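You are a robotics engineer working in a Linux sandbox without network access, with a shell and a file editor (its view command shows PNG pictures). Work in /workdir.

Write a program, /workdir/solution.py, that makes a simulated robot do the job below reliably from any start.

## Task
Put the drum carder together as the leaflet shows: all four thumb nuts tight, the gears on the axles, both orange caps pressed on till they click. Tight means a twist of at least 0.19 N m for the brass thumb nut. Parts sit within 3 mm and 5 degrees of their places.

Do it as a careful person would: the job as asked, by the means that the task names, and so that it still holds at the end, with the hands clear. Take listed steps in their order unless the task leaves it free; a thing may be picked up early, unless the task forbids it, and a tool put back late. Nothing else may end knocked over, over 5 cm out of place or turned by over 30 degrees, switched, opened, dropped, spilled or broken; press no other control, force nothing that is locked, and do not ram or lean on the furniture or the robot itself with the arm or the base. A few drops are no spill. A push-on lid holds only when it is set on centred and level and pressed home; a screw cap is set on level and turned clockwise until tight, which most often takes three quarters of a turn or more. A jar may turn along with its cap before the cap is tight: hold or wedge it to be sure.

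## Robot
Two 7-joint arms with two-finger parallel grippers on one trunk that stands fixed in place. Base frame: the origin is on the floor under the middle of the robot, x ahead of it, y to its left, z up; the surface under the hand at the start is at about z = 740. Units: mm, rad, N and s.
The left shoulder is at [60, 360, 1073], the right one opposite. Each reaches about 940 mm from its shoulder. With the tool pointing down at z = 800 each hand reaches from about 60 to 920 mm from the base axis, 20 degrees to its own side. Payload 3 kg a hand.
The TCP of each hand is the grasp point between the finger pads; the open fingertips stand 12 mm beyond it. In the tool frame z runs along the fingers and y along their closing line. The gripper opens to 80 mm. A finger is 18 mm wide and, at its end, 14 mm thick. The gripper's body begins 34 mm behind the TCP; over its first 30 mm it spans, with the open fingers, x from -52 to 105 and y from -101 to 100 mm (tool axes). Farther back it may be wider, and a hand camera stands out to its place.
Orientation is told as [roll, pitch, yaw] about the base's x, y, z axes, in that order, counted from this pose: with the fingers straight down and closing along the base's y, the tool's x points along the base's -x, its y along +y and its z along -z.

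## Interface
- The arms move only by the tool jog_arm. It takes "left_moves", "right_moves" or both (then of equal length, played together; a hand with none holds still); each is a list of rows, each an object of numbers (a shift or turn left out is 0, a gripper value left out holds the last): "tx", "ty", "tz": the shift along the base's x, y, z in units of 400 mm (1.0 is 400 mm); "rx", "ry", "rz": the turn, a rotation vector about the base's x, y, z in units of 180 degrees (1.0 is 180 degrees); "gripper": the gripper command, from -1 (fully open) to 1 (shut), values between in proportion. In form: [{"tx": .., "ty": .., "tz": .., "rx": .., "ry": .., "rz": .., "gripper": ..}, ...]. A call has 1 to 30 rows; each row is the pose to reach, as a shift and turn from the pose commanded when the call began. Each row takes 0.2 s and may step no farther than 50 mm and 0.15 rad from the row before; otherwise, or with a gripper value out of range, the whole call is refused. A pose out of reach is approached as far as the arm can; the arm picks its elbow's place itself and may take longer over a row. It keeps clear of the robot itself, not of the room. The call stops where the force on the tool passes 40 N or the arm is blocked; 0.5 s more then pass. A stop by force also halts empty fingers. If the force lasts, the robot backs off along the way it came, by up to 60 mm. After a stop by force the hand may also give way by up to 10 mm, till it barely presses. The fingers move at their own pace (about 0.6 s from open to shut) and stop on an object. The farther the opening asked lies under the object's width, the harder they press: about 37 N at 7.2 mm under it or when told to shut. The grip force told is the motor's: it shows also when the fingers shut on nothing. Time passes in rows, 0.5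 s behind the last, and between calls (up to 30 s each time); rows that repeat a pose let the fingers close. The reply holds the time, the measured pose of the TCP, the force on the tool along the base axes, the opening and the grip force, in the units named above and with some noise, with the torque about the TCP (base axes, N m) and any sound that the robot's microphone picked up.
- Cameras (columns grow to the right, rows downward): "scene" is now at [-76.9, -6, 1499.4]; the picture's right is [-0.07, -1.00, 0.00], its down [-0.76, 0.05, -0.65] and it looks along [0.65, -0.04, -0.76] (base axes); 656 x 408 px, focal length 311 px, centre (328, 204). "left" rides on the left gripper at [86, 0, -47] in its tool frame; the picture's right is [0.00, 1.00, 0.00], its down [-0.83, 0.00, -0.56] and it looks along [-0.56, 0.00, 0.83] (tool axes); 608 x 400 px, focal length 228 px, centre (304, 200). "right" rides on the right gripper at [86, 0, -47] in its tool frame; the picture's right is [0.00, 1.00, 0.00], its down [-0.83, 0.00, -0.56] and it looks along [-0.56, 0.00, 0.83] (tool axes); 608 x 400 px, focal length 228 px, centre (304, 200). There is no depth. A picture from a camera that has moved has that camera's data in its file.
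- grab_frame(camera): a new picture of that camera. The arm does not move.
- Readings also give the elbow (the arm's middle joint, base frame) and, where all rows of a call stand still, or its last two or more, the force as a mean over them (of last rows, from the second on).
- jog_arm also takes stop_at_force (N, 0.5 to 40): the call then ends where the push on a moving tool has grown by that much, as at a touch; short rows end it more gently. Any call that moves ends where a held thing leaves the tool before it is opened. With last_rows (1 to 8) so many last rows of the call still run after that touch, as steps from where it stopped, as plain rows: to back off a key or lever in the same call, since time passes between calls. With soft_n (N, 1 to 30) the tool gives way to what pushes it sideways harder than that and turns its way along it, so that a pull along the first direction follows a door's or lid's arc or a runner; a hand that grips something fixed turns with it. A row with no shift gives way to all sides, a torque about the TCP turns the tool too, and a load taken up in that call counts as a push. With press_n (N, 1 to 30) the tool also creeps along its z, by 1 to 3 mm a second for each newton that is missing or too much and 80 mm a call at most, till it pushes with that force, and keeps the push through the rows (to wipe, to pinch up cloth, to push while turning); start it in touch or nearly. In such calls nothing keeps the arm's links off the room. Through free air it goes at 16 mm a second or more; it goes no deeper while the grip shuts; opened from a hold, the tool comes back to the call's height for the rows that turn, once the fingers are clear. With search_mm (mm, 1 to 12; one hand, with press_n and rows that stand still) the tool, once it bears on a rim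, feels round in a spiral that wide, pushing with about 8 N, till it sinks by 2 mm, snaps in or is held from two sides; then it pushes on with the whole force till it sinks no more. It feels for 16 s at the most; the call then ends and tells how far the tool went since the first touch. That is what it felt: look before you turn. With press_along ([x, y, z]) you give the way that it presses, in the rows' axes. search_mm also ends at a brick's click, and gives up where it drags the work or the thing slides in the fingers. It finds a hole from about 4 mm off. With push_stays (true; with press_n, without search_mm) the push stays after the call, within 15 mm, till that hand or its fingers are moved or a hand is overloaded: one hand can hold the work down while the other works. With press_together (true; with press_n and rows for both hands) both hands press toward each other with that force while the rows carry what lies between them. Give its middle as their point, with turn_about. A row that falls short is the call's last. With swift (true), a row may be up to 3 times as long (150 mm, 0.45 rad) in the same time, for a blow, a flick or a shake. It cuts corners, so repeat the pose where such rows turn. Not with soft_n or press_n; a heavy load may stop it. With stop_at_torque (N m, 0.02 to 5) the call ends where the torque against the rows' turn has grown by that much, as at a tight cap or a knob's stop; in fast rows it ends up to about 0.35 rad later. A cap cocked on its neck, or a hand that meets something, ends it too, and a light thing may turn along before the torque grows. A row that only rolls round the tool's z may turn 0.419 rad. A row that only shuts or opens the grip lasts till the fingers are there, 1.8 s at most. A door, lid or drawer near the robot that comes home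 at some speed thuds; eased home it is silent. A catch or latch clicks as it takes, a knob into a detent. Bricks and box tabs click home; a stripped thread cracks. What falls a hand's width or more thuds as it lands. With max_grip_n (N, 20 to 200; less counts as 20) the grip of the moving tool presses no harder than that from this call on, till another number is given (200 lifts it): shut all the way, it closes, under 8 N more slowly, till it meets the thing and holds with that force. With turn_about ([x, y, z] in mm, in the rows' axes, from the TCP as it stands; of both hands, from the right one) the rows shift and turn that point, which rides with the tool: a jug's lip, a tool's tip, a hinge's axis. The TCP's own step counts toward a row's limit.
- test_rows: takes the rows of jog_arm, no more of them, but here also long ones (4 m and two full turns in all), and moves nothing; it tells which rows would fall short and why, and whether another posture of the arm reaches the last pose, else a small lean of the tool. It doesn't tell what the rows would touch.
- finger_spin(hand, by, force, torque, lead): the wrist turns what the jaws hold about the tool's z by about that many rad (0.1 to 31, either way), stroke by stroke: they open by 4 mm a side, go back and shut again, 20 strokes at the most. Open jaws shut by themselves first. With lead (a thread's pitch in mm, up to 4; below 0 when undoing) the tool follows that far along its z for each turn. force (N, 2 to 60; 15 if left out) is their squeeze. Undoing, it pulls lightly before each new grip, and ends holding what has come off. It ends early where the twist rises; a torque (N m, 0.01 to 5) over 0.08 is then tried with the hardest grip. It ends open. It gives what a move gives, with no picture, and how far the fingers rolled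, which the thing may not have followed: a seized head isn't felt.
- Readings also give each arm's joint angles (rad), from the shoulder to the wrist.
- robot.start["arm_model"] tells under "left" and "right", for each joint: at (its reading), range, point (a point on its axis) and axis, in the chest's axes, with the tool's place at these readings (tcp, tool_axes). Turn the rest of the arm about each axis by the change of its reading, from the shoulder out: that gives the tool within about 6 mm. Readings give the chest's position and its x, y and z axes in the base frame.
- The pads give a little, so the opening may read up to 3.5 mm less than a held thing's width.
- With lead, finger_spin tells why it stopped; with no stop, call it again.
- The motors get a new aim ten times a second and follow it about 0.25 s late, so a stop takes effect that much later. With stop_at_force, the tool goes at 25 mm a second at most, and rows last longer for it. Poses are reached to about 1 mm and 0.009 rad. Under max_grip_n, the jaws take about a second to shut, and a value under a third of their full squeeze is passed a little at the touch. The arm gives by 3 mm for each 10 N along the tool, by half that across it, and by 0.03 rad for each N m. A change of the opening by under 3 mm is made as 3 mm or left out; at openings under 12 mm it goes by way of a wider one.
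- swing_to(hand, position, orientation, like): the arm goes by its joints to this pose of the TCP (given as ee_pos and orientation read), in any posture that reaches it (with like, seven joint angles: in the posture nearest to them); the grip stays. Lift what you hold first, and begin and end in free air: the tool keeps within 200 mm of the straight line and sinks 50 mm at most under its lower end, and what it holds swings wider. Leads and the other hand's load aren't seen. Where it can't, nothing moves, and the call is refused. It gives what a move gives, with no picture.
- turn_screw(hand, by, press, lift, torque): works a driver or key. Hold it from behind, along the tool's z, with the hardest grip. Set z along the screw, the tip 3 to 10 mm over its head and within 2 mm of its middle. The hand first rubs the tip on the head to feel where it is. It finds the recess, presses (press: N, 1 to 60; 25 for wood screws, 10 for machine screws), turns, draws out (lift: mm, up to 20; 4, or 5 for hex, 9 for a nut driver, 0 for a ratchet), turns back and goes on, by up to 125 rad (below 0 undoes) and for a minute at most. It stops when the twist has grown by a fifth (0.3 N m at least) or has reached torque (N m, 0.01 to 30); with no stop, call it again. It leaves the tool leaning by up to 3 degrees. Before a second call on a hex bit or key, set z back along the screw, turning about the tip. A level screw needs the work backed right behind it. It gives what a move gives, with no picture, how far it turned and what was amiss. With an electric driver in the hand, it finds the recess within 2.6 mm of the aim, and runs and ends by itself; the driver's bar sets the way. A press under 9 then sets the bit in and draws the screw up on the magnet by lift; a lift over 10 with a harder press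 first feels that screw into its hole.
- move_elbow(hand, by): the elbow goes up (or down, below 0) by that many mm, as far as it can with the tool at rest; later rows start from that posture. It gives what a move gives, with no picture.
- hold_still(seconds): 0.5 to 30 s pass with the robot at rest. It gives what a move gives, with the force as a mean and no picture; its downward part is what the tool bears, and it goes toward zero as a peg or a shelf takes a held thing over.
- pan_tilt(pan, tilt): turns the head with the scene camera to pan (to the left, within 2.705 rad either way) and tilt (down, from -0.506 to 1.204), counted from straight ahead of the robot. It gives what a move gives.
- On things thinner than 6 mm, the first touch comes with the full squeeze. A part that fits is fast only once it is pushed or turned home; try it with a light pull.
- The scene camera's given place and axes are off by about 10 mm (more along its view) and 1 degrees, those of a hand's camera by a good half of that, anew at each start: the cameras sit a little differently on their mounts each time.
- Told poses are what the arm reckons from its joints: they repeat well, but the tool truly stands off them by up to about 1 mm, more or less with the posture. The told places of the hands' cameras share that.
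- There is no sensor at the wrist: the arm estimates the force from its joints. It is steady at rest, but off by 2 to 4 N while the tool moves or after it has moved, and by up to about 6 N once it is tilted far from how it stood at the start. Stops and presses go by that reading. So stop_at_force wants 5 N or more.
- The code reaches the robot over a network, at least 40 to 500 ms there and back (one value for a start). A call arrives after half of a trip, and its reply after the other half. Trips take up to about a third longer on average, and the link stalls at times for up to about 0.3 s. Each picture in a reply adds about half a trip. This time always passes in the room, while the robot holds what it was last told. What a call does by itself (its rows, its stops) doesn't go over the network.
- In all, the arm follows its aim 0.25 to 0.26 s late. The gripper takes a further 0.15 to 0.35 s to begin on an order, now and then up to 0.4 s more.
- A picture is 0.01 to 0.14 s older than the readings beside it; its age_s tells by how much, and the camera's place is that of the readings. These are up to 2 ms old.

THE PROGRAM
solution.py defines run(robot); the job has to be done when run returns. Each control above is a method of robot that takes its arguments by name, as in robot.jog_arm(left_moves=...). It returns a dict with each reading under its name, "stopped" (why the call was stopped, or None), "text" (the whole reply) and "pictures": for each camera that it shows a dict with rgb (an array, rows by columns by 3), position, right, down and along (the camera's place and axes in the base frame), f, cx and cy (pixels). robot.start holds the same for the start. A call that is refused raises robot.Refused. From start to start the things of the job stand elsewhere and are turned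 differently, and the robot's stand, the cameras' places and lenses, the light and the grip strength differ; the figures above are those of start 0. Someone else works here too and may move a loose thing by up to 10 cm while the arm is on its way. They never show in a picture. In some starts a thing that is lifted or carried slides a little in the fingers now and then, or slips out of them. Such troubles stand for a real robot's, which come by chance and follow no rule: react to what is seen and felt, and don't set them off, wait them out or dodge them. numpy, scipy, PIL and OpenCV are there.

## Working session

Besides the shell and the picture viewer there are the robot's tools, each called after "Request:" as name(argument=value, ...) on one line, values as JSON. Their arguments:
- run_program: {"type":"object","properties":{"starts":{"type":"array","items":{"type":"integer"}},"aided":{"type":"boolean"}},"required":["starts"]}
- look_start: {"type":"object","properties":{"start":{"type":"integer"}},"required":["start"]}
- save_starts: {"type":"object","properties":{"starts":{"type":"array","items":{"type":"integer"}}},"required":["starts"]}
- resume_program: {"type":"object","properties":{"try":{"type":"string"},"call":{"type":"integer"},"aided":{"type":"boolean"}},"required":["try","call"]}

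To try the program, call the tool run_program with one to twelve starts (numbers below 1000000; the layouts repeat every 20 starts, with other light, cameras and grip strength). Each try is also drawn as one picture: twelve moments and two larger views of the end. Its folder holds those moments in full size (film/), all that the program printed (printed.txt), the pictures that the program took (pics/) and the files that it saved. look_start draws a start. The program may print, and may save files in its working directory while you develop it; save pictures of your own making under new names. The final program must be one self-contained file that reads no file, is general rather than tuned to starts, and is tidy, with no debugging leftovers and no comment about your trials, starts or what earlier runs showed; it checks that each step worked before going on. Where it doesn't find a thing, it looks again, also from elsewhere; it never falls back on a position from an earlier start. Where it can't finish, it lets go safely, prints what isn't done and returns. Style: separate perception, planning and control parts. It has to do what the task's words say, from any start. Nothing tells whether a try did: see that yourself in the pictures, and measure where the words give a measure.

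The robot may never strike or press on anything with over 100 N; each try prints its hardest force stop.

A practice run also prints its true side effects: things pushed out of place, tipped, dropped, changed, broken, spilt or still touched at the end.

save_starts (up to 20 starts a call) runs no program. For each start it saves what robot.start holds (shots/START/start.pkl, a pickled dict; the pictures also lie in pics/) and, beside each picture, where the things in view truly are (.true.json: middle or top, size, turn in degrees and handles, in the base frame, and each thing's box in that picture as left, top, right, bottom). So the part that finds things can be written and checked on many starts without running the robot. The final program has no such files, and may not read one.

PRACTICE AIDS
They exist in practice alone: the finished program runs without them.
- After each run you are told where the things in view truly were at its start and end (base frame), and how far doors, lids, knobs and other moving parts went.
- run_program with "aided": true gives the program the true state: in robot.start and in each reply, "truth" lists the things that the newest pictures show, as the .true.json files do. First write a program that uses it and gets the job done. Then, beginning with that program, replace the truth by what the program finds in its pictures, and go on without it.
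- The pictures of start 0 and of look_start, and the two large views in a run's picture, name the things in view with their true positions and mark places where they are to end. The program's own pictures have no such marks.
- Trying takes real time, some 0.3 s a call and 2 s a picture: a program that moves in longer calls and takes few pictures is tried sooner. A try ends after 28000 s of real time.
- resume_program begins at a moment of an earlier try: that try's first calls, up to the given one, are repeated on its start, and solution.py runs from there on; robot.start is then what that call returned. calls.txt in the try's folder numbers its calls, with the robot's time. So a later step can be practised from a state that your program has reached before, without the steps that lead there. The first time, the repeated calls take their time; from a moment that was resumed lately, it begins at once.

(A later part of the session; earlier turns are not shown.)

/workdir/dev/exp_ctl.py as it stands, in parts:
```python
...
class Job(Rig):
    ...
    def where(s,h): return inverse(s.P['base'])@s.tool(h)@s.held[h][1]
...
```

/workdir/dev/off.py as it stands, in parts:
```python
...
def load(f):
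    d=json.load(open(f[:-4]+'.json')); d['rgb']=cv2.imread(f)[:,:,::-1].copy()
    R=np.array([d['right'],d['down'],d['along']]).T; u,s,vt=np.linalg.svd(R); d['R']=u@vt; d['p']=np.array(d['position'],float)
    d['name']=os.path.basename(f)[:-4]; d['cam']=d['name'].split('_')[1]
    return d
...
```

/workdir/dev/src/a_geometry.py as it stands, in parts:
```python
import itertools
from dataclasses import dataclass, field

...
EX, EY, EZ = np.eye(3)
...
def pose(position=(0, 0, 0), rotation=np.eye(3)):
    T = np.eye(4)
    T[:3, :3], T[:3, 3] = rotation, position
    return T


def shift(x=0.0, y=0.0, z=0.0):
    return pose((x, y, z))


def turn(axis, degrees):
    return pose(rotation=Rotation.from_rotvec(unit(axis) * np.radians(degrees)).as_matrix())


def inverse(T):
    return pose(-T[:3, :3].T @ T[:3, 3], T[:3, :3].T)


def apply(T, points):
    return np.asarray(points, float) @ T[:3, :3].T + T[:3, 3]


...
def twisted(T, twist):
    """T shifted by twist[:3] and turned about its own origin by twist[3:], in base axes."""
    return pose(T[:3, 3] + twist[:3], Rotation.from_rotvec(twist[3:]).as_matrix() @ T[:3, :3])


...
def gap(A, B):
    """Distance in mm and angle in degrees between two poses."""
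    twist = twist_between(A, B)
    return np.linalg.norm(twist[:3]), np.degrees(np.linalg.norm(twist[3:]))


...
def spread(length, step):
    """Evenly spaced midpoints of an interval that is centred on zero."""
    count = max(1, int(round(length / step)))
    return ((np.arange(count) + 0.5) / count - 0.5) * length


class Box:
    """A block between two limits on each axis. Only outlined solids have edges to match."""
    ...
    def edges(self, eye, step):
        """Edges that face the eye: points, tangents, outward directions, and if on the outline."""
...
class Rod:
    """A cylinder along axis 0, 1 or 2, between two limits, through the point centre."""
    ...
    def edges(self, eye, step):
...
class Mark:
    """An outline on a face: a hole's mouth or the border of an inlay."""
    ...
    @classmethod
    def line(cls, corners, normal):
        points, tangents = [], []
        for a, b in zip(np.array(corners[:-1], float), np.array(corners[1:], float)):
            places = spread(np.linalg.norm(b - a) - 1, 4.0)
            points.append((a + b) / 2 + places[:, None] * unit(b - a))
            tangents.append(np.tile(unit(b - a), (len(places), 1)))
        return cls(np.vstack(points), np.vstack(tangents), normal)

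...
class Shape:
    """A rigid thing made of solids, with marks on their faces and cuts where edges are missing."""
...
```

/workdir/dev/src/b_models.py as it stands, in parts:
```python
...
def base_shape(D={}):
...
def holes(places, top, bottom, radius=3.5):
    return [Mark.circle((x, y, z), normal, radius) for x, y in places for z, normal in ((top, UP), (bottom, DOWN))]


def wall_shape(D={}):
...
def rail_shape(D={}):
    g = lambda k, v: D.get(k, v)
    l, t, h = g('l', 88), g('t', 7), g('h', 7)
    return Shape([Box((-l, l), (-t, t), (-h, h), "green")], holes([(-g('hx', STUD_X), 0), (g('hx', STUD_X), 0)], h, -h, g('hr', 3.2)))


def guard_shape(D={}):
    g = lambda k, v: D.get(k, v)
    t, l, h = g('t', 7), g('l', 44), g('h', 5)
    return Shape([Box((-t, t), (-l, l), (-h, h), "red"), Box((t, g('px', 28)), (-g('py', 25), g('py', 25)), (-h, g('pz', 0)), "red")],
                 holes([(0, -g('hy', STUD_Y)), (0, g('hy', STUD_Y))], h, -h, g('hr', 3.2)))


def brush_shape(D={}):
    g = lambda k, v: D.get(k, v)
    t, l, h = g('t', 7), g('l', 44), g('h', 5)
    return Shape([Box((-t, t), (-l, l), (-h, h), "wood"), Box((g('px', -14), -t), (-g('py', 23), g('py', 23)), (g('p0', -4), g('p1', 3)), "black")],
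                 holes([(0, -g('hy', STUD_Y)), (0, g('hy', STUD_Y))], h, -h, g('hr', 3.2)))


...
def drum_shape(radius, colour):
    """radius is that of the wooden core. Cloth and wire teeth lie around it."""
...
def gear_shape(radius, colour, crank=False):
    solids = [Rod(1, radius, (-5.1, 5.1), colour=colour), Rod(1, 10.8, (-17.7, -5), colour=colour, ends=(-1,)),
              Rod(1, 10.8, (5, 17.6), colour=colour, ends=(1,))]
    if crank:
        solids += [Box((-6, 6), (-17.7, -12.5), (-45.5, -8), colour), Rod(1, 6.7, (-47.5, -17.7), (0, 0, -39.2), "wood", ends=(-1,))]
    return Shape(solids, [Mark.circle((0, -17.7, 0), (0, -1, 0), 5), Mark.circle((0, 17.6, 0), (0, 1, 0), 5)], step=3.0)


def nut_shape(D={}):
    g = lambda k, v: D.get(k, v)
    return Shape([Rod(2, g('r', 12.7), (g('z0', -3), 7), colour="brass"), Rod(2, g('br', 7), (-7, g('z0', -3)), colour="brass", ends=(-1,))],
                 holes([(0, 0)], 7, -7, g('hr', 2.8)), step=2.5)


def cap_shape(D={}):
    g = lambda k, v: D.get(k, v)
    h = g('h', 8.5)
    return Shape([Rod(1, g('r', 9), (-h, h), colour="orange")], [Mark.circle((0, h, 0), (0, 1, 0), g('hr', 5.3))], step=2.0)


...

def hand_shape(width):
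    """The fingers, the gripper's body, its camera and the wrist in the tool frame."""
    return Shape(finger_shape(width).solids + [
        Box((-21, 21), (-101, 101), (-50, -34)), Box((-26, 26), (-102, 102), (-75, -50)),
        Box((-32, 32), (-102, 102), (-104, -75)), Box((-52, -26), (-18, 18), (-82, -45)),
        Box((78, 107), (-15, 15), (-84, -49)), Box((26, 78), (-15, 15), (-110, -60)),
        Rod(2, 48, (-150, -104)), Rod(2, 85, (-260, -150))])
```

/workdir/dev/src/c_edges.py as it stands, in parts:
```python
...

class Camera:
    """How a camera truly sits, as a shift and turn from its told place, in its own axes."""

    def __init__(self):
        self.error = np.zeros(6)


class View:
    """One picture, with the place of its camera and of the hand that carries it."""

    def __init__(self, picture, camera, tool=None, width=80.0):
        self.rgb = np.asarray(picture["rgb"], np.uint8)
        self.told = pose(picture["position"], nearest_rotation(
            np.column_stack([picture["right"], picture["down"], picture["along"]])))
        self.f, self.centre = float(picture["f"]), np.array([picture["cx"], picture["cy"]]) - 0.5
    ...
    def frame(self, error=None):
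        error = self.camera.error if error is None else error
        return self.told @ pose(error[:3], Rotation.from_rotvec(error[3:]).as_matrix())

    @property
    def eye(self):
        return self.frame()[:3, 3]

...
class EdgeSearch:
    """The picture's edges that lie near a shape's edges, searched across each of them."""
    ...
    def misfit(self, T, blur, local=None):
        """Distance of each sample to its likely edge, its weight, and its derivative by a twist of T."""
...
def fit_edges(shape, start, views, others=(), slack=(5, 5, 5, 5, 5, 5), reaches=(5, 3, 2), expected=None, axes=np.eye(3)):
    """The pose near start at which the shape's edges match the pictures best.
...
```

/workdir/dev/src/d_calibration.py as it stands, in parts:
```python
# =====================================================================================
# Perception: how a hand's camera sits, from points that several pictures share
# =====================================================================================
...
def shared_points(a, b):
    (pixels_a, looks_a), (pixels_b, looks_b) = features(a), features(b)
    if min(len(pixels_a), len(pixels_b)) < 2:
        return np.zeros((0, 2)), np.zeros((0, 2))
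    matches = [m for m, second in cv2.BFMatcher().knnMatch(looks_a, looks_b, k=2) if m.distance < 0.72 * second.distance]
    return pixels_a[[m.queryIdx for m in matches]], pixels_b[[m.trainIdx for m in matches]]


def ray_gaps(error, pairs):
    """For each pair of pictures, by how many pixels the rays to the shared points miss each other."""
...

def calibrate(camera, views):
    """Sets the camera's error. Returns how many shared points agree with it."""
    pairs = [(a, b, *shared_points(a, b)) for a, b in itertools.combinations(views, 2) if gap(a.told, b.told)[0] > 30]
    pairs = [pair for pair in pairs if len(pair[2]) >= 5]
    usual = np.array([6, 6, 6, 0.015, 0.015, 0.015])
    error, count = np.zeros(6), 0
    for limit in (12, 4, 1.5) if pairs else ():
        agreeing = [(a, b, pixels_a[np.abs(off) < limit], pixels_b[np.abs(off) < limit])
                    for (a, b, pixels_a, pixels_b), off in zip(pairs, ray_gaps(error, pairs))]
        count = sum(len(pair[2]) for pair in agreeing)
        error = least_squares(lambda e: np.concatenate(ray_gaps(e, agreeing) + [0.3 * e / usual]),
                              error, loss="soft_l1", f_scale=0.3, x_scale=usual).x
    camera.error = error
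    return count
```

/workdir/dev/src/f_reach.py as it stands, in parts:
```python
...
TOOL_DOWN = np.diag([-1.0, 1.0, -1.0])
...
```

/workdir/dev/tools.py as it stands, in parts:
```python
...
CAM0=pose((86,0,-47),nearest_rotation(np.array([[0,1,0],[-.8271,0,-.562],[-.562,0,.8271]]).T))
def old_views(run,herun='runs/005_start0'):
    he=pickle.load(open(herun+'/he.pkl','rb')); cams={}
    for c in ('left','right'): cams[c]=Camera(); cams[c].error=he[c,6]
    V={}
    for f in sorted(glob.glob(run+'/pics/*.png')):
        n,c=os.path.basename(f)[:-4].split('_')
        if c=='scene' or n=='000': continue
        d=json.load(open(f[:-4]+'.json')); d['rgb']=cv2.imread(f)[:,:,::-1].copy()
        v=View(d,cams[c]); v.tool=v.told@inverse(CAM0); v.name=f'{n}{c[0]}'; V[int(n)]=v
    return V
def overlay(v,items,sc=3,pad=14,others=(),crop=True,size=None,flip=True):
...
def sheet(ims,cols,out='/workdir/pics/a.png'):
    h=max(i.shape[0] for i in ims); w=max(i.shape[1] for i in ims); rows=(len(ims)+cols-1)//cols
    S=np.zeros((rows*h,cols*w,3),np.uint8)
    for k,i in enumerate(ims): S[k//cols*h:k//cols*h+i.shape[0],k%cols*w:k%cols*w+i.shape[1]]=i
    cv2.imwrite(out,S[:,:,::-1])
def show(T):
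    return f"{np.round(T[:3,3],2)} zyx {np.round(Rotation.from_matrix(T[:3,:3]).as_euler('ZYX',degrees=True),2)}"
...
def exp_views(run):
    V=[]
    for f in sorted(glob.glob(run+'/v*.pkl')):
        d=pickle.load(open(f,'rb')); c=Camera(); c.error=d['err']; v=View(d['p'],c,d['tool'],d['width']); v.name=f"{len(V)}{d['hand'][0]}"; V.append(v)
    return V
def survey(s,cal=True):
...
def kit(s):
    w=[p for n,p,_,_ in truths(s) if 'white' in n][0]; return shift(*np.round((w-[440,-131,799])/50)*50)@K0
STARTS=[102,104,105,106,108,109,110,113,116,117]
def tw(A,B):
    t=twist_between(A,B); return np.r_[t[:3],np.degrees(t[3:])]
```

View /workdir/pics/a.png

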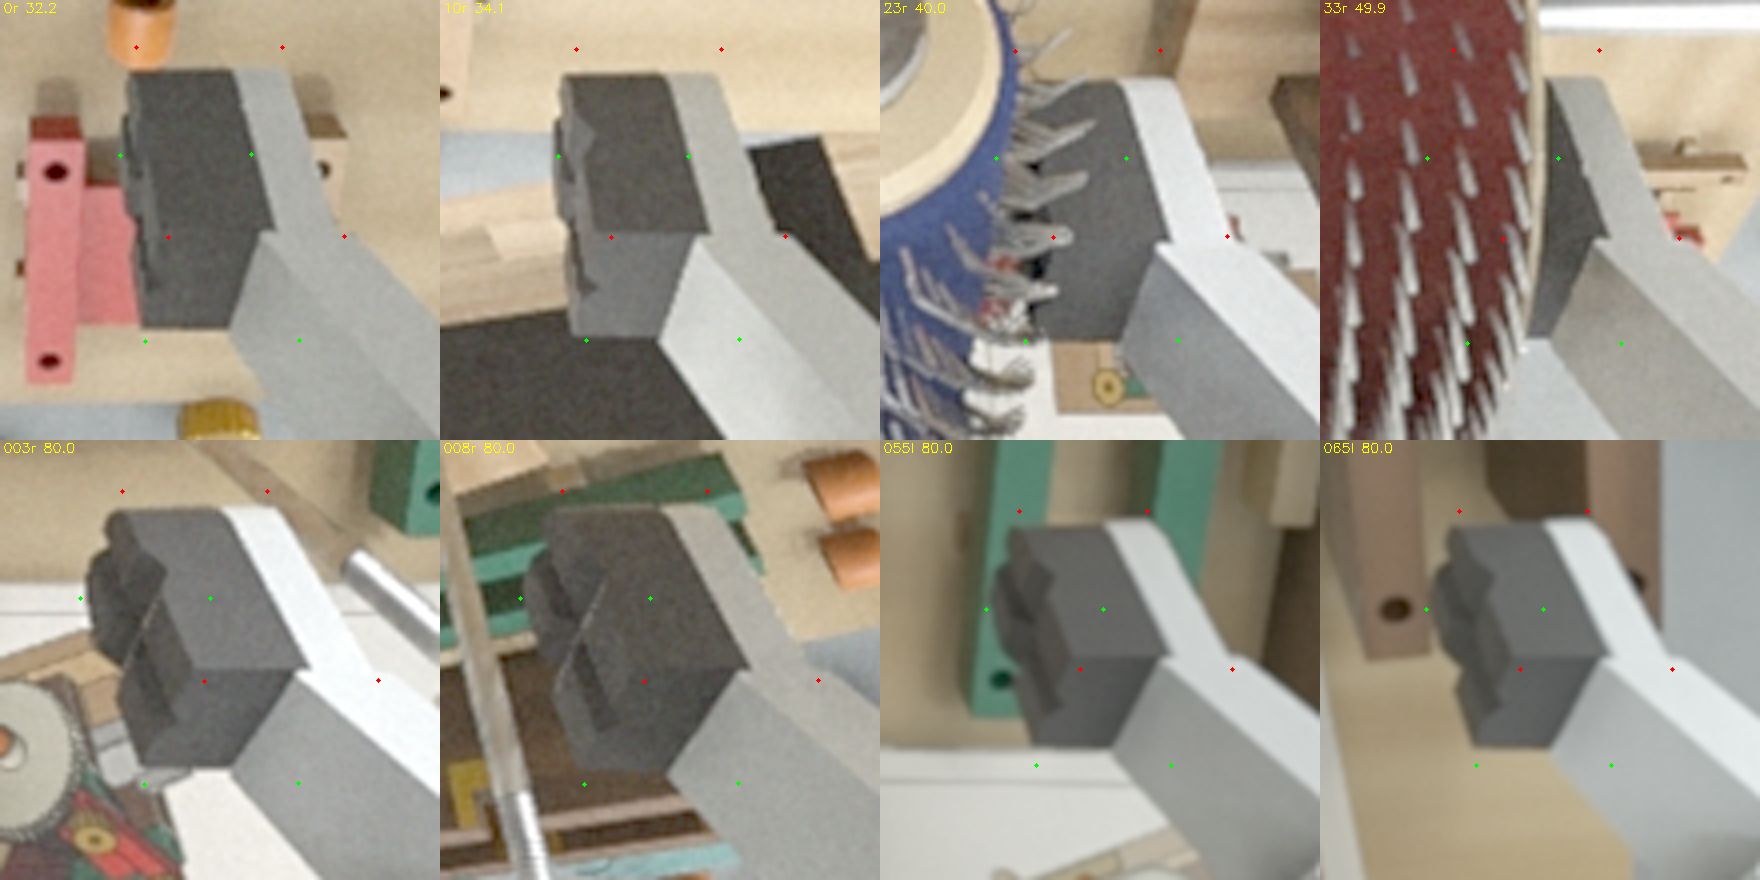

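```bash
cd /workdir; cat > /tmp/t.py <<'E'
exec(open('/workdir/dev/tools.py').read())
def pads(w,D):
    a,zt,zb,b,b2,c,a2=D; marks=[]
    for s in (-1,1):
        y=lambda d: s*(w/2+d)
        marks+=[Mark.line([(a,y(2),zt),(a,y(12),zt)],(1,0,0)),Mark.line([(a,y(b),zt-1),(a,y(b),zb+1)],(1,0,0)),
                Mark.line([(a,y(b2),zb),(-a2,y(b2),zb)],(0,0,-1)),Mark.line([(-a2,y(2),zb),(-a2,y(b2-.5),zb)],(0,0,-1)),
                Mark.line([(a,y(c),zt-2),(a,y(c),zb+1)],(1,0,0))]
    return marks
def tv(v):
    u=View(dict(rgb=v.rgb,position=[0,0,0],right=[1,0,0],down=[0,1,0],along=[0,0,1],f=v.f,cx=304,cy=200),v.camera,None,v.width); u.told=inverse(v.tool)@v.told; u.name=v.name; return u
V=[v for r in ('015','017','016','012','013') for v in exp_views(f'runs/{r}_start0') if any(abs(v.width-w)<.35 for w in (32,26,30,22,34,62,52,74,64,70,45,80))]
V+=list(old_views('runs/005_start0').values())[::2]
print(len(V), show(tv(V[0]).told), show(CAM0))
for side in 'rl':
  W=[tv(v) for v in V if v.name[-1]==side]
  D=np.array([8.7,10.3,-6.5,10,9,14.5,8.7])
  for reach in (3,2,2,2):
    J=[];r=[];wt=[]
    for v in W:
        mk=lambda D: Shape([Box((500,501),(0,1),(0,1),outlined=False)],pads(v.width,D))
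        sh=mk(D); s=EdgeSearch(v,sh,np.eye(4),[],reach); away,w,ch=s.misfit(np.eye(4),.8)
        from scipy.spatial import cKDTree
        Jd=[]
        for k in range(len(D)):
            e=mk(D+np.eye(len(D))[k]*.001).edges(v.eye)[:,:3]; d,i=cKDTree(e).query(s.local); Jd.append((np.where((d<.01)[:,None],e[i]-s.local,0)/.001*ch[:,:3]).sum(1))
        J.append(np.hstack([np.array(Jd).T,ch[:,1:2]])); r.append(away); wt.append(w)
    J=np.vstack(J);r=np.concatenate(r);wt=np.concatenate(wt); H=(J*wt[:,None]).T@J+np.eye(len(D)+1)*.1; x=np.linalg.solve(H,(J*wt[:,None]).T@r); D=D+x[:-1]
  print(side,len(W),D,x[-1],np.sqrt(np.diag(np.linalg.inv(H)))*.5,wt.mean()/.8)
E
python3 /tmp/t.py
```

```text
88 [ 85.62  -0.37 -47.17] zyx [ 90.02   0.11 -34.21] [ 86.   0. -47.] zyx [ 90.    0.  -34.2]
r 72 [ 8.   10.32 -6.95  9.97  8.38 14.96  7.79] -0.03179253315271952 [0.06 0.04 0.05 0.03 0.04 0.03 0.13 0.01] 0.5481353847373446
l 16 [10.08  9.37 -4.99  8.46 10.65 13.68 11.21] -0.08300682291110097 [0.16 0.13 0.16 0.09 0.16 0.1  0.35 0.02] 0.6139640950429818
```

```bash
cd /workdir; cat runs/022_start104/pics/004_right.json 2>/dev/null | head -c 600 || ls runs/022_start104/pics; echo; python3 - <<'E'
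s=open('/tmp/t.py').read()
s=s.replace("u.told=inverse(v.tool)@v.told","u.told=CAM0")
s=s.replace("for side in 'rl':\n  W=[tv(v) for v in V if v.name[-1]==side]","""def meanview(W):
    u=tv(W[0]); u.rgb=np.mean([w.rgb for w in W],0).astype(np.uint8); return u
M=[meanview([v for v in survey(s) if v.side==c]) for s in STARTS for c in ('right','left')]
for side in 'rl':
  W=[tv(v) for v in V if v.name[-1]==side]""")
s=s.replace("wt.mean()/.8)","""wt.mean()/.8)
  if side=='r': D0=D
sh=Shape([Box((500,501),(0,1),(0,1),outlined=False)],pads(80,D0),step=2); A=[]
for m in M:
    f=fit_edges(sh,np.eye(4),[m],slack=(3,3,3,.1,.1,.1),reaches=(7,4,2,2)); A.append(tw(np.eye(4),f.pose)); print(m.name,A[-1],round(f.score,2),f.spread[:3])
print(np.median(A,0),np.std(A,0))
sheet([overlay(m,[(sh,np.eye(4))],sc=2.5,pad=20) for m in M[:6]],2)
""")
open('/tmp/t.py','w').write(s)
E
python3 /tmp/t.py
```

```text
88 [ 86.   0. -47.] zyx [ 90.    0.  -34.2] [ 86.   0. -47.] zyx [ 90.    0.  -34.2]
r 72 [ 8.93 10.14 -5.75  9.3   9.69 14.3  10.5 ] -0.1303204954634721 [0.05 0.04 0.04 0.02 0.04 0.03 0.12 0.01] 0.6957723411228822
l 16 [ 9.04 10.11 -5.37  9.12 10.16 14.41 11.53] -0.08780475066763133 [0.15 0.12 0.15 0.09 0.15 0.1  0.34 0.02] 0.6782869389613425
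102:0r [-0.12  0.    2.88  0.   -0.01  0.  ] 0.89 [0.2  0.12 0.13]
102:8l [ 0.14 -0.34  1.74  0.02  0.   -0.01] 0.87 [0.2  0.11 0.11]
104:0r [-0.1  -0.08  1.93 -0.   -0.   -0.  ] 0.69 [0.19 0.13 0.18]
104:8l [-0.29 -0.11  2.68 -0.01 -0.    0.01] 0.94 [0.18 0.11 0.12]
105:0r [-1.48  0.38  1.14 -0.11 -0.    0.07] 0.9 [0.15 0.11 0.09]
105:8l [ 0.23  0.36  1.73 -0.01 -0.    0.01] 0.89 [0.19 0.11 0.12]
106:0r [-0.6   0.15  2.24  0.03  0.   -0.02] 0.93 [0.21 0.12 0.13]
106:8l [ 0.    0.06  1.92 -0.02 -0.    0.01] 0.93 [0.18 0.11 0.12]
108:0r [ 0.33  0.41  1.42  0.   -0.    0.  ] 0.95 [0.19 0.11 0.1 ]
108:8l [ 0.14 -0.22  0.91 -0.02 -0.    0.01] 0.72 [0.17 0.12 0.16]
109:0r [ 0.02 -0.15  1.91  0.   -0.   -0.  ] 0.89 [0.18 0.11 0.12]
109:8l [-0.1  -0.34  1.46  0.01 -0.   -0.01] 0.88 [0.17 0.11 0.12]
110:0r [-0.48 -0.22  1.08 -0.   -0.    0.  ] 0.94 [0.17 0.13 0.21]
110:8l [ 0.1  -0.1   1.29 -0.01 -0.    0.  ] 0.91 [0.16 0.11 0.11]
113:0r [ 0.59  0.29  1.83  0.03 -0.   -0.02] 0.82 [0.23 0.12 0.15]
113:8l [-0.49  0.6   3.11 -0.01 -0.    0.01] 0.9 [0.21 0.12 0.15]
116:0r [ 0.7   0.3   1.04  0.06 -0.   -0.03] 0.87 [0.19 0.11 0.12]
116:8l [-0.27  0.05  1.96  0.   -0.   -0.  ] 0.88 [0.19 0.11 0.1 ]
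117:0r [ 0.45  0.02  1.06 -0.   -0.    0.  ] 0.89 [0.19 0.11 0.12]
117:8l [-0.31 -0.18  1.03 -0.03  0.    0.02] 0.73 [0.21 0.13 0.17]
[-0.05  0.01  1.73 -0.   -0.    0.  ] [0.47 0.26 0.62 0.03 0.   0.02]
```

View /workdir/pics/a.png

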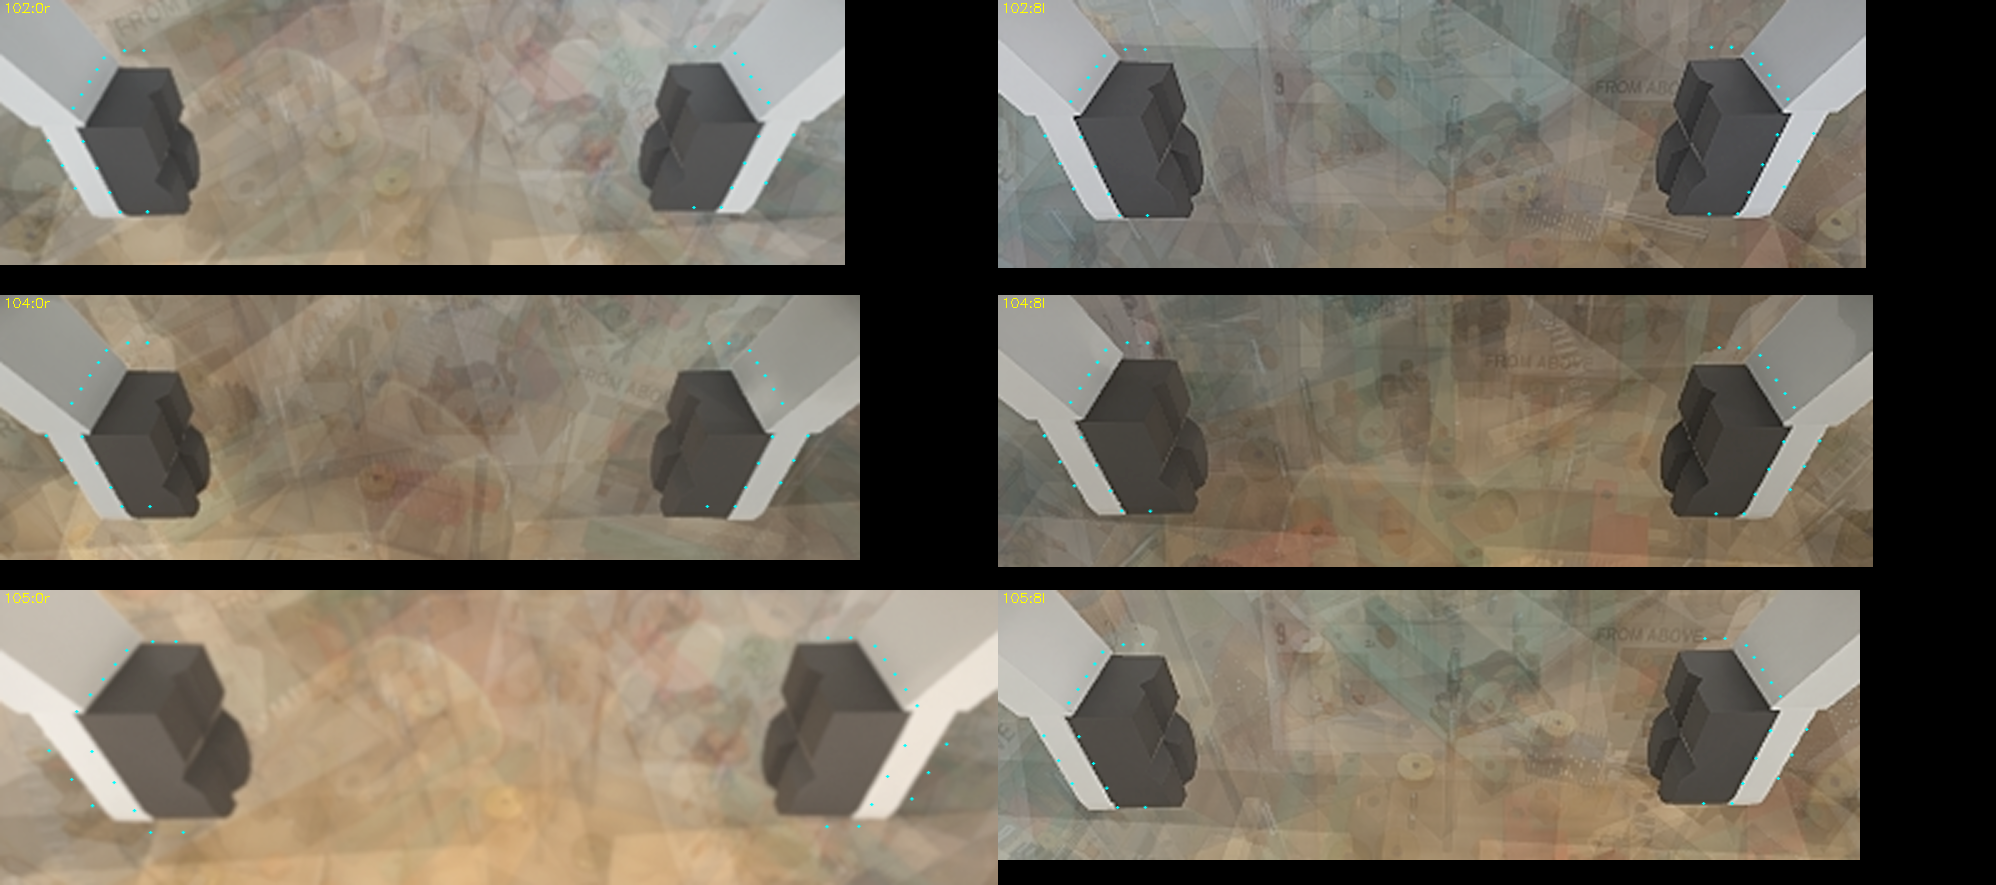

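```bash
cd /workdir; python3 - <<'E'
s=open('/tmp/t.py').read()
s=s.replace("D=np.array([8.7,10.3,-6.5,10,9,14.5,8.7])","D=np.array([8.8,10.2,-4.8,9.3,9,14.3,8.8])")
s=s.replace("for reach in (3,2,2,2)","for reach in (3,3,3,2,2,2)")
s=s.replace("sheet([overlay(m,[(sh,np.eye(4))],sc=2.5,pad=20) for m in M[:6]],2)","sheet([overlay(m,[(sh,twisted(np.eye(4),a*[1,1,1,0,0,0]))],sc=2.5,pad=20) for m,a in zip(M[:6],A)],2)")
s=s.replace("print(m.name,A[-1],round(f.score,2),f.spread[:3])","print(m.name,A[-1][:3],round(f.score,2),end='|')")
open('/tmp/t.py','w').write(s)
E
sed -i 's/places = spread(np.linalg.norm(b - a) - 1, 4.0)/places = spread(np.linalg.norm(b - a) - 1, step)/; s/def line(cls, corners, normal):/def line(cls, corners, normal, step=4.0):/' dev/src/a_geometry.py
sed -i 's/,(1,0,0))/,(1,0,0),1.)/g; s/,(0,0,-1))/,(0,0,-1),1.)/g' /tmp/t.py;  python3 /tmp/t.py
```

```text
88 [ 86.   0. -47.] zyx [ 90.    0.  -34.2] [ 86.   0. -47.] zyx [ 90.    0.  -34.2]
r 72 [ 8.88 10.23 -5.26  9.32  7.97 14.32  7.72] -0.16837454174453856 [0.03 0.02 0.02 0.01 0.01 0.01 0.04 0.  ] 0.9402807703933822
l 16 [ 8.92 10.4  -4.94  9.18  7.91 14.48  7.76] -0.1423560676327286 [0.08 0.06 0.05 0.04 0.05 0.05 0.12 0.01] 0.9505873454987368
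102:0r [-0.09  0.03  0.85] 0.99|102:8l [ 0.31 -0.33  0.02] 0.98|104:0r [-0.17 -0.07  2.52] 0.98|104:8l [-0.21 -0.13  0.73] 0.99|105:0r [-1.5   0.3  -0.66] 0.96|105:8l [ 0.31  0.34 -0.22] 0.99|106:0r [-0.33  0.24  0.32] 0.99|106:8l [ 0.16 -0.02 -0.06] 0.99|108:0r [ 0.5   0.42 -0.24] 0.97|108:8l [ 0.17 -0.25  0.68] 0.97|109:0r [ 0.11 -0.17 -0.06] 0.97|109:8l [-0.05 -0.34 -0.56] 0.98|110:0r [-0.43 -0.24  0.94] 0.96|110:8l [ 0.19 -0.15 -0.58] 0.99|113:0r [ 0.68  0.35 -0.37] 0.94|113:8l [-0.41  0.6   0.89] 0.99|116:0r [ 0.74  0.4  -0.91] 0.98|116:8l [-0.1   0.06  0.27] 0.98|117:0r [ 0.51 -0.02 -0.94] 0.99|117:8l [-0.37 -0.24  1.45] 0.98|[ 0.03 -0.02 -0.02  0.01 -0.   -0.01] [0.49 0.28 0.84 0.05 0.   0.03]
```

View /workdir/pics/a.png

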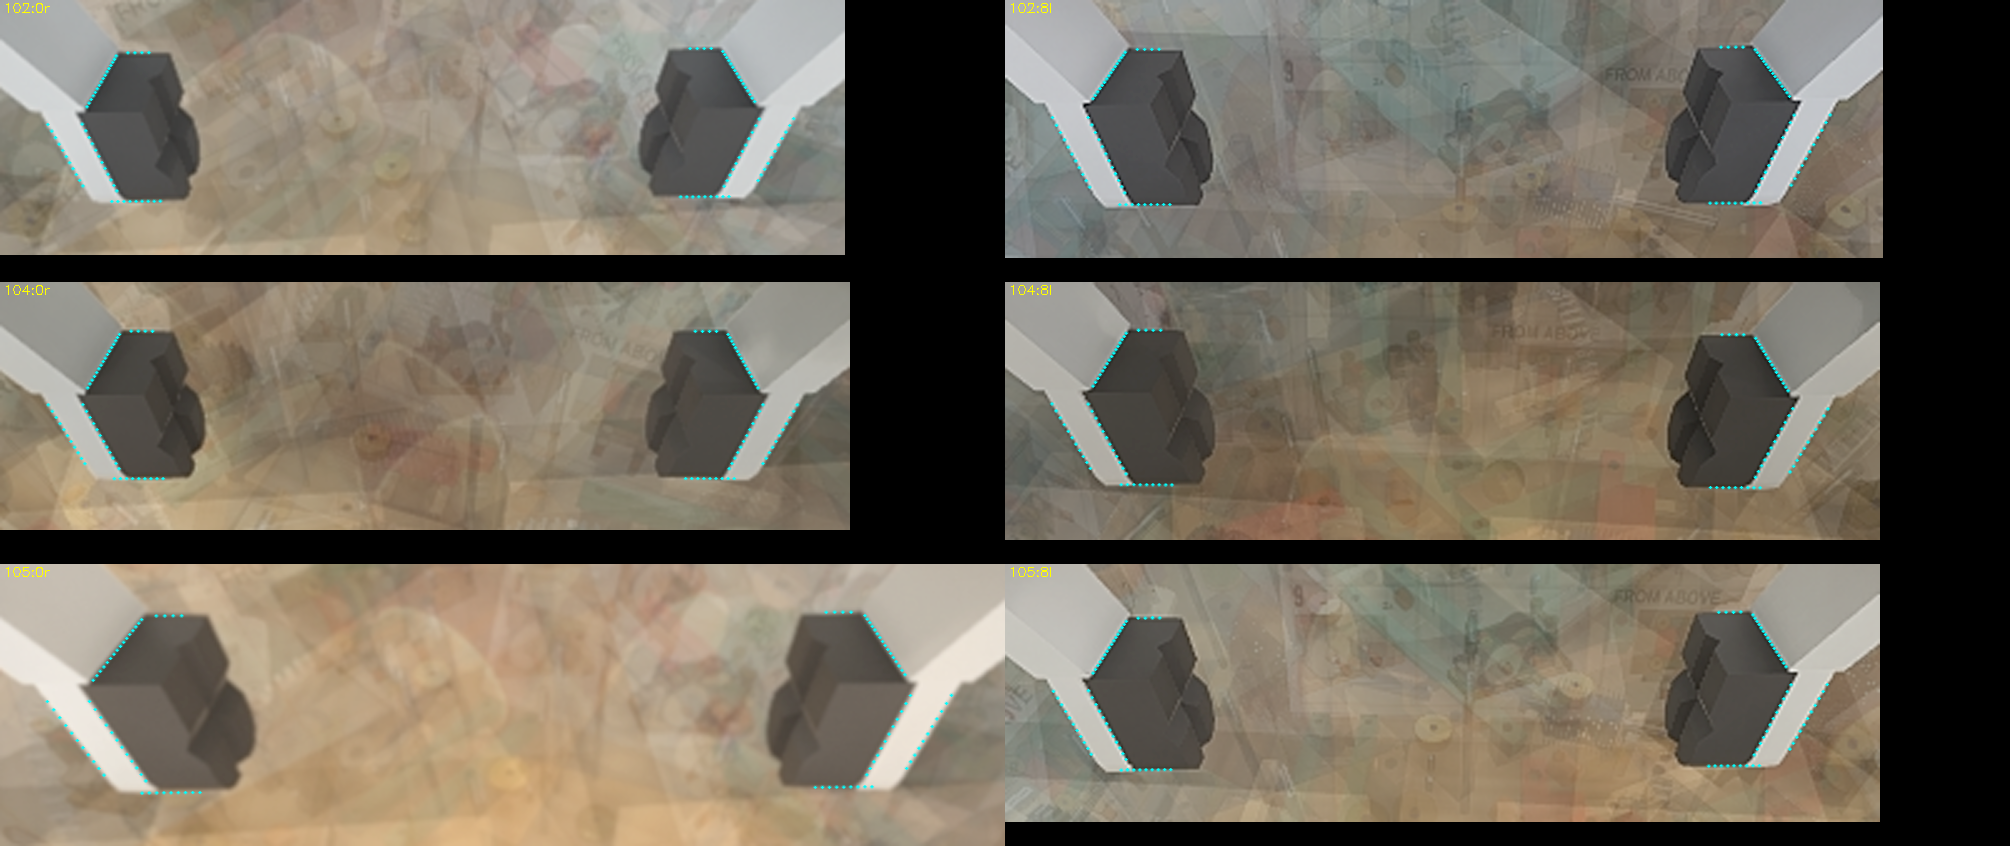

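```bash
cd /workdir; python3 - <<'E'
s=open('dev/src/d_calibration.py').read()
i=s.index("def calibrate")
s=s[:i]+'''def pads_seen(views):
    """Where the point between the pads lies in the camera's axes, or None if they aren't made out.

    The mean of the pictures keeps the fingers and blurs all else."""
    mean = copy.copy(views[0])
    mean.rgb = np.mean([view.rgb for view in views], 0).astype(np.uint8)
    mean.told, mean.tool, mean.cache = CAMERA_MOUNT, None, {}
    fit = fit_edges(pad_outline(mean.width), np.eye(4), [mean], slack=(4, 4, 4, 0.1, 0.1, 0.1), reaches=(8, 4, 2, 2))
    return apply(inverse(mean.frame()), fit.pose[:3, 3]) if fit.score > 0.7 else None


def calibrate(camera, views):
    """Sets the camera's error from pictures with one finger opening. Returns whether that worked."""
    pairs = [(a, b, *shared_points(a, b)) for a, b in itertools.combinations(views, 2) if gap(a.told, b.told)[0] > 30]
    pairs = [pair for pair in pairs if len(pair[2]) >= 5]
    usual, tcp = np.array([6, 6, 6, 0.015, 0.015, 0.015]), inverse(CAMERA_MOUNT)[:3, 3]
    pads, agreeing = None, []

    def misfit(error):
        off = [] if pads is None else [20 * (apply(inverse(slipped(error)), tcp) - pads)]
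        return np.concatenate(ray_gaps(error, agreeing) + off + [0.3 * error / usual])

    for limit in (12, 4, 2, 1.5):
        agreeing = [(a, b, pixels_a[np.abs(off) < limit], pixels_b[np.abs(off) < limit])
                    for (a, b, pixels_a, pixels_b), off in zip(pairs, ray_gaps(camera.error, pairs))]
        pads = pads_seen(views) if limit < 4 else None
        camera.error = least_squares(misfit, camera.error, loss="soft_l1", f_scale=0.3, x_scale=usual).x
    return pads is not None and sum(len(pair[2]) for pair in agreeing) >= 60
'''
s=s.replace("from points that several pictures share","from the fingers and from points that pictures share")
open('dev/src/d_calibration.py','w').write(s)
s=open('dev/src/a_geometry.py').read()
s=s.replace("import itertools\n","import copy\nimport itertools\n")
open('dev/src/a_geometry.py','w').write(s)
s=open('dev/src/c_edges.py').read()
s=s.replace('''class Camera:''','''CAMERA_MOUNT = shift(86, 0, -47) @ turn(EZ, 90) @ turn(EX, -34.2)


def slipped(error):
    return twisted(np.eye(4), error)


class Camera:''')
s=s.replace('''        error = self.camera.error if error is None else error
        return self.told @ pose(error[:3], Rotation.from_rotvec(error[3:]).as_matrix())
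''','''        return self.told @ (self.camera.slip if error is None else slipped(error))
''')
s=s.replace('''        self.error = np.zeros(6)
''','''        self.error = np.zeros(6)

    @property
    def error(self):
        return self._error

    @error.setter
    def error(self, error):
        self._error, self.slip = error, slipped(error)
''')
open('dev/src/c_edges.py','w').write(s)
s=open('dev/src/b_models.py').read()
s=s.replace('''def hand_shape(width):''','''def pad_outline(width):
    """The edges of the finger pads that the hand's camera sees, in the tool frame."""
    marks = []
    for s in (-1, 1):
        for normal, *ends in ((EX, (8.9, 2, 10.25), (8.9, 12, 10.25)), (EX, (8.9, 9.3, 9.2), (8.9, 9.3, -4.2)),
                              (EX, (8.9, 14.33, 8.2), (8.9, 14.33, -4.2)), (-EZ, (8.9, 7.97, -5.25), (-7.7, 7.97, -5.25)),
                              (-EZ, (-7.73, 2, -5.25), (-7.73, 7.5, -5.25))):
            marks.append(Mark.line([(x, s * (width / 2 + y), z) for x, y, z in ends], normal, 1.0))
    return Shape([Box((-1, 1), (-1, 1), (-40, -38), outlined=False)], marks)


def hand_shape(width):''')
s=s.replace("Rod(2, g('r', 12.7), (g('z0', -3), 7), colour=\"brass\"), Rod(2, g('br', 7), (-7, g('z0', -3))","Rod(2, g('r', 12.5), (g('z0', -2.3), 7), colour=\"brass\"), Rod(2, g('br', 7), (-7, g('z0', -2.3))").replace("holes([(0, 0)], 7, -7, g('hr', 2.8))","holes([(0, 0)], 7, -7, g('hr', 2.7))").replace("h = g('h', 8.5)","h = g('h', 8)").replace("g('r', 9), (-h, h)","g('r', 8.3), (-h, h)")
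open('dev/src/b_models.py','w').write(s)
E
cat >> dev/tools.py <<'E'
def kk(u,v,z,yaw=0): return shift(u,v,z)@turn(EZ,yaw)
SH=dict(base=base_shape(),wall0=wall_shape(),wall1=wall_shape(),rail0=rail_shape(),rail1=rail_shape(),guard=guard_shape(),brush=brush_shape(),
  large=drum_shape(40.1,'red'),small=drum_shape(14.1,'blue'),white=gear_shape(44.8,'white'),black=gear_shape(23.6,'black',crank=True),cap0=cap_shape(),cap1=cap_shape())
PK=dict(base=kk(-17.3,0,767.5),wall0=kk(-303.4,-8,781,90),wall1=kk(-257.4,-8,781,90),rail0=kk(-212.3,-8,761,90),rail1=kk(-172.2,-8,761,90),guard=kk(-222,-199,759),brush=kk(-154.2,-199,759),
  large=kk(194.7,36,797),small=kk(224.3,-148.2,777),white=kk(34.3,-198.5,799.3),black=kk(134.1,-198.8,799.2),cap0=kk(-250.8,-124.8,755.3),cap1=kk(-200.9,-125,755.3))
E
rm runs/022*/he2.pkl
cat > /tmp/t.py <<'E'
exec(open('/workdir/dev/tools.py').read())
print(tw(CAM0,CAMERA_MOUNT))
A=[]
for s in range(20):
    st=pickle.load(open(f'shots/{s}/start.pkl','rb'))
    for h in ('left','right'):
        T=pose(st[h+'_ee_pos'],Rotation.from_euler('xyz',st[h+'_orientation']).as_matrix()@TOOL_DOWN); A.append(tw(CAMERA_MOUNT,inverse(T)@View(st['pictures'][h],Camera()).told))
print(np.mean(A,0).round(3),np.std(A,0).round(3))
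R={k:[] for k in SH}
for s in STARTS:
    V=survey(s); K=kit(s)
    for c in ('right','left'):
        W=[v for v in V if v.side==c]
        for k in SH:
            f=fit_edges(SH[k],K@PK[k],W,[(SH[j],K@PK[j]) for j in SH if j!=k],slack=(3,3,3,2,.1 if k[:3] in 'lar sma whi bla cap' else 2,2),axes=(K@PK[k])[:3,:3],reaches=(3,2))
            R[k].append(np.r_[tw(PK[k],inverse(K)@f.pose),f.score])
for k in R: a=np.array(R[k]); print(f'{k:6}',np.median(a,0),a.std(0),a[:,6].min().round(2))
E
time python3 /tmp/t.py
```

```text
[ 0.  0.  0. -0. -0. -0.]
[-0.22  0.04 -0.66 -0.   -0.03 -0.  ] [0.64 0.54 0.25 0.05 0.05 0.06]
base   [ 0.94 -0.37 -0.64  0.01 -0.06 -0.16  0.89] [0.84 0.87 0.57 0.15 0.08 0.08 0.04] 0.76
wall0  [-1.16  0.48 -0.48  0.01  0.3  -0.17  0.91] [1.6  0.51 0.96 0.17 1.08 0.21 0.07] 0.62
wall1  [-1.4   0.23 -0.37 -0.03  0.48 -0.17  0.9 ] [1.45 0.5  0.88 0.22 0.62 0.22 0.06] 0.67
rail0  [-1.33  0.17 -0.11 -0.11  0.99 -0.16  0.94] [1.07 0.87 0.79 0.3  2.1  0.27 0.04] 0.81
rail1  [-1.44  0.09 -0.14 -0.07  1.31 -0.16  0.94] [0.93 0.98 0.65 0.19 1.4  0.16 0.04] 0.83
guard  [-1.1   0.19  0.16 -0.04 -2.21 -0.2   0.91] [0.78 1.   0.89 0.37 2.71 0.35 0.06] 0.7
brush  [-1.15 -0.03 -0.02  0.04  0.39 -0.21  0.93] [0.83 0.87 0.96 0.27 1.34 0.14 0.04] 0.8
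large  [ 0.95 -1.6   0.14 -0.2  -0.   -0.44  0.84] [1.05 0.93 0.77 0.4  0.   0.41 0.03] 0.74
small  [ 0.82 -1.56  0.03  0.35 -0.   -0.08  0.88] [0.84 0.59 0.78 0.56 0.   0.68 0.04] 0.76
white  [ 0.11  0.07  0.84  0.04  0.   -0.24  0.83] [0.62 0.67 0.63 0.28 0.   0.19 0.05] 0.67
black  [ 0.97  0.26 -0.25 -0.17 -0.08  0.73  0.82] [0.73 0.54 0.92 0.38 0.02 0.37 0.05] 0.7
cap0   [-0.99 -0.07  0.13  0.89  0.    0.03  0.94] [0.74 1.02 0.69 2.03 0.   0.7  0.05] 0.76
cap1   [-0.89 -0.15  0.05  0.75  0.   -0.26  0.95] [0.75 1.01 0.68 2.12 0.   0.62 0.05] 0.77
real	0m56.549s
user	1m3.163s
sys	0m1.657s
```

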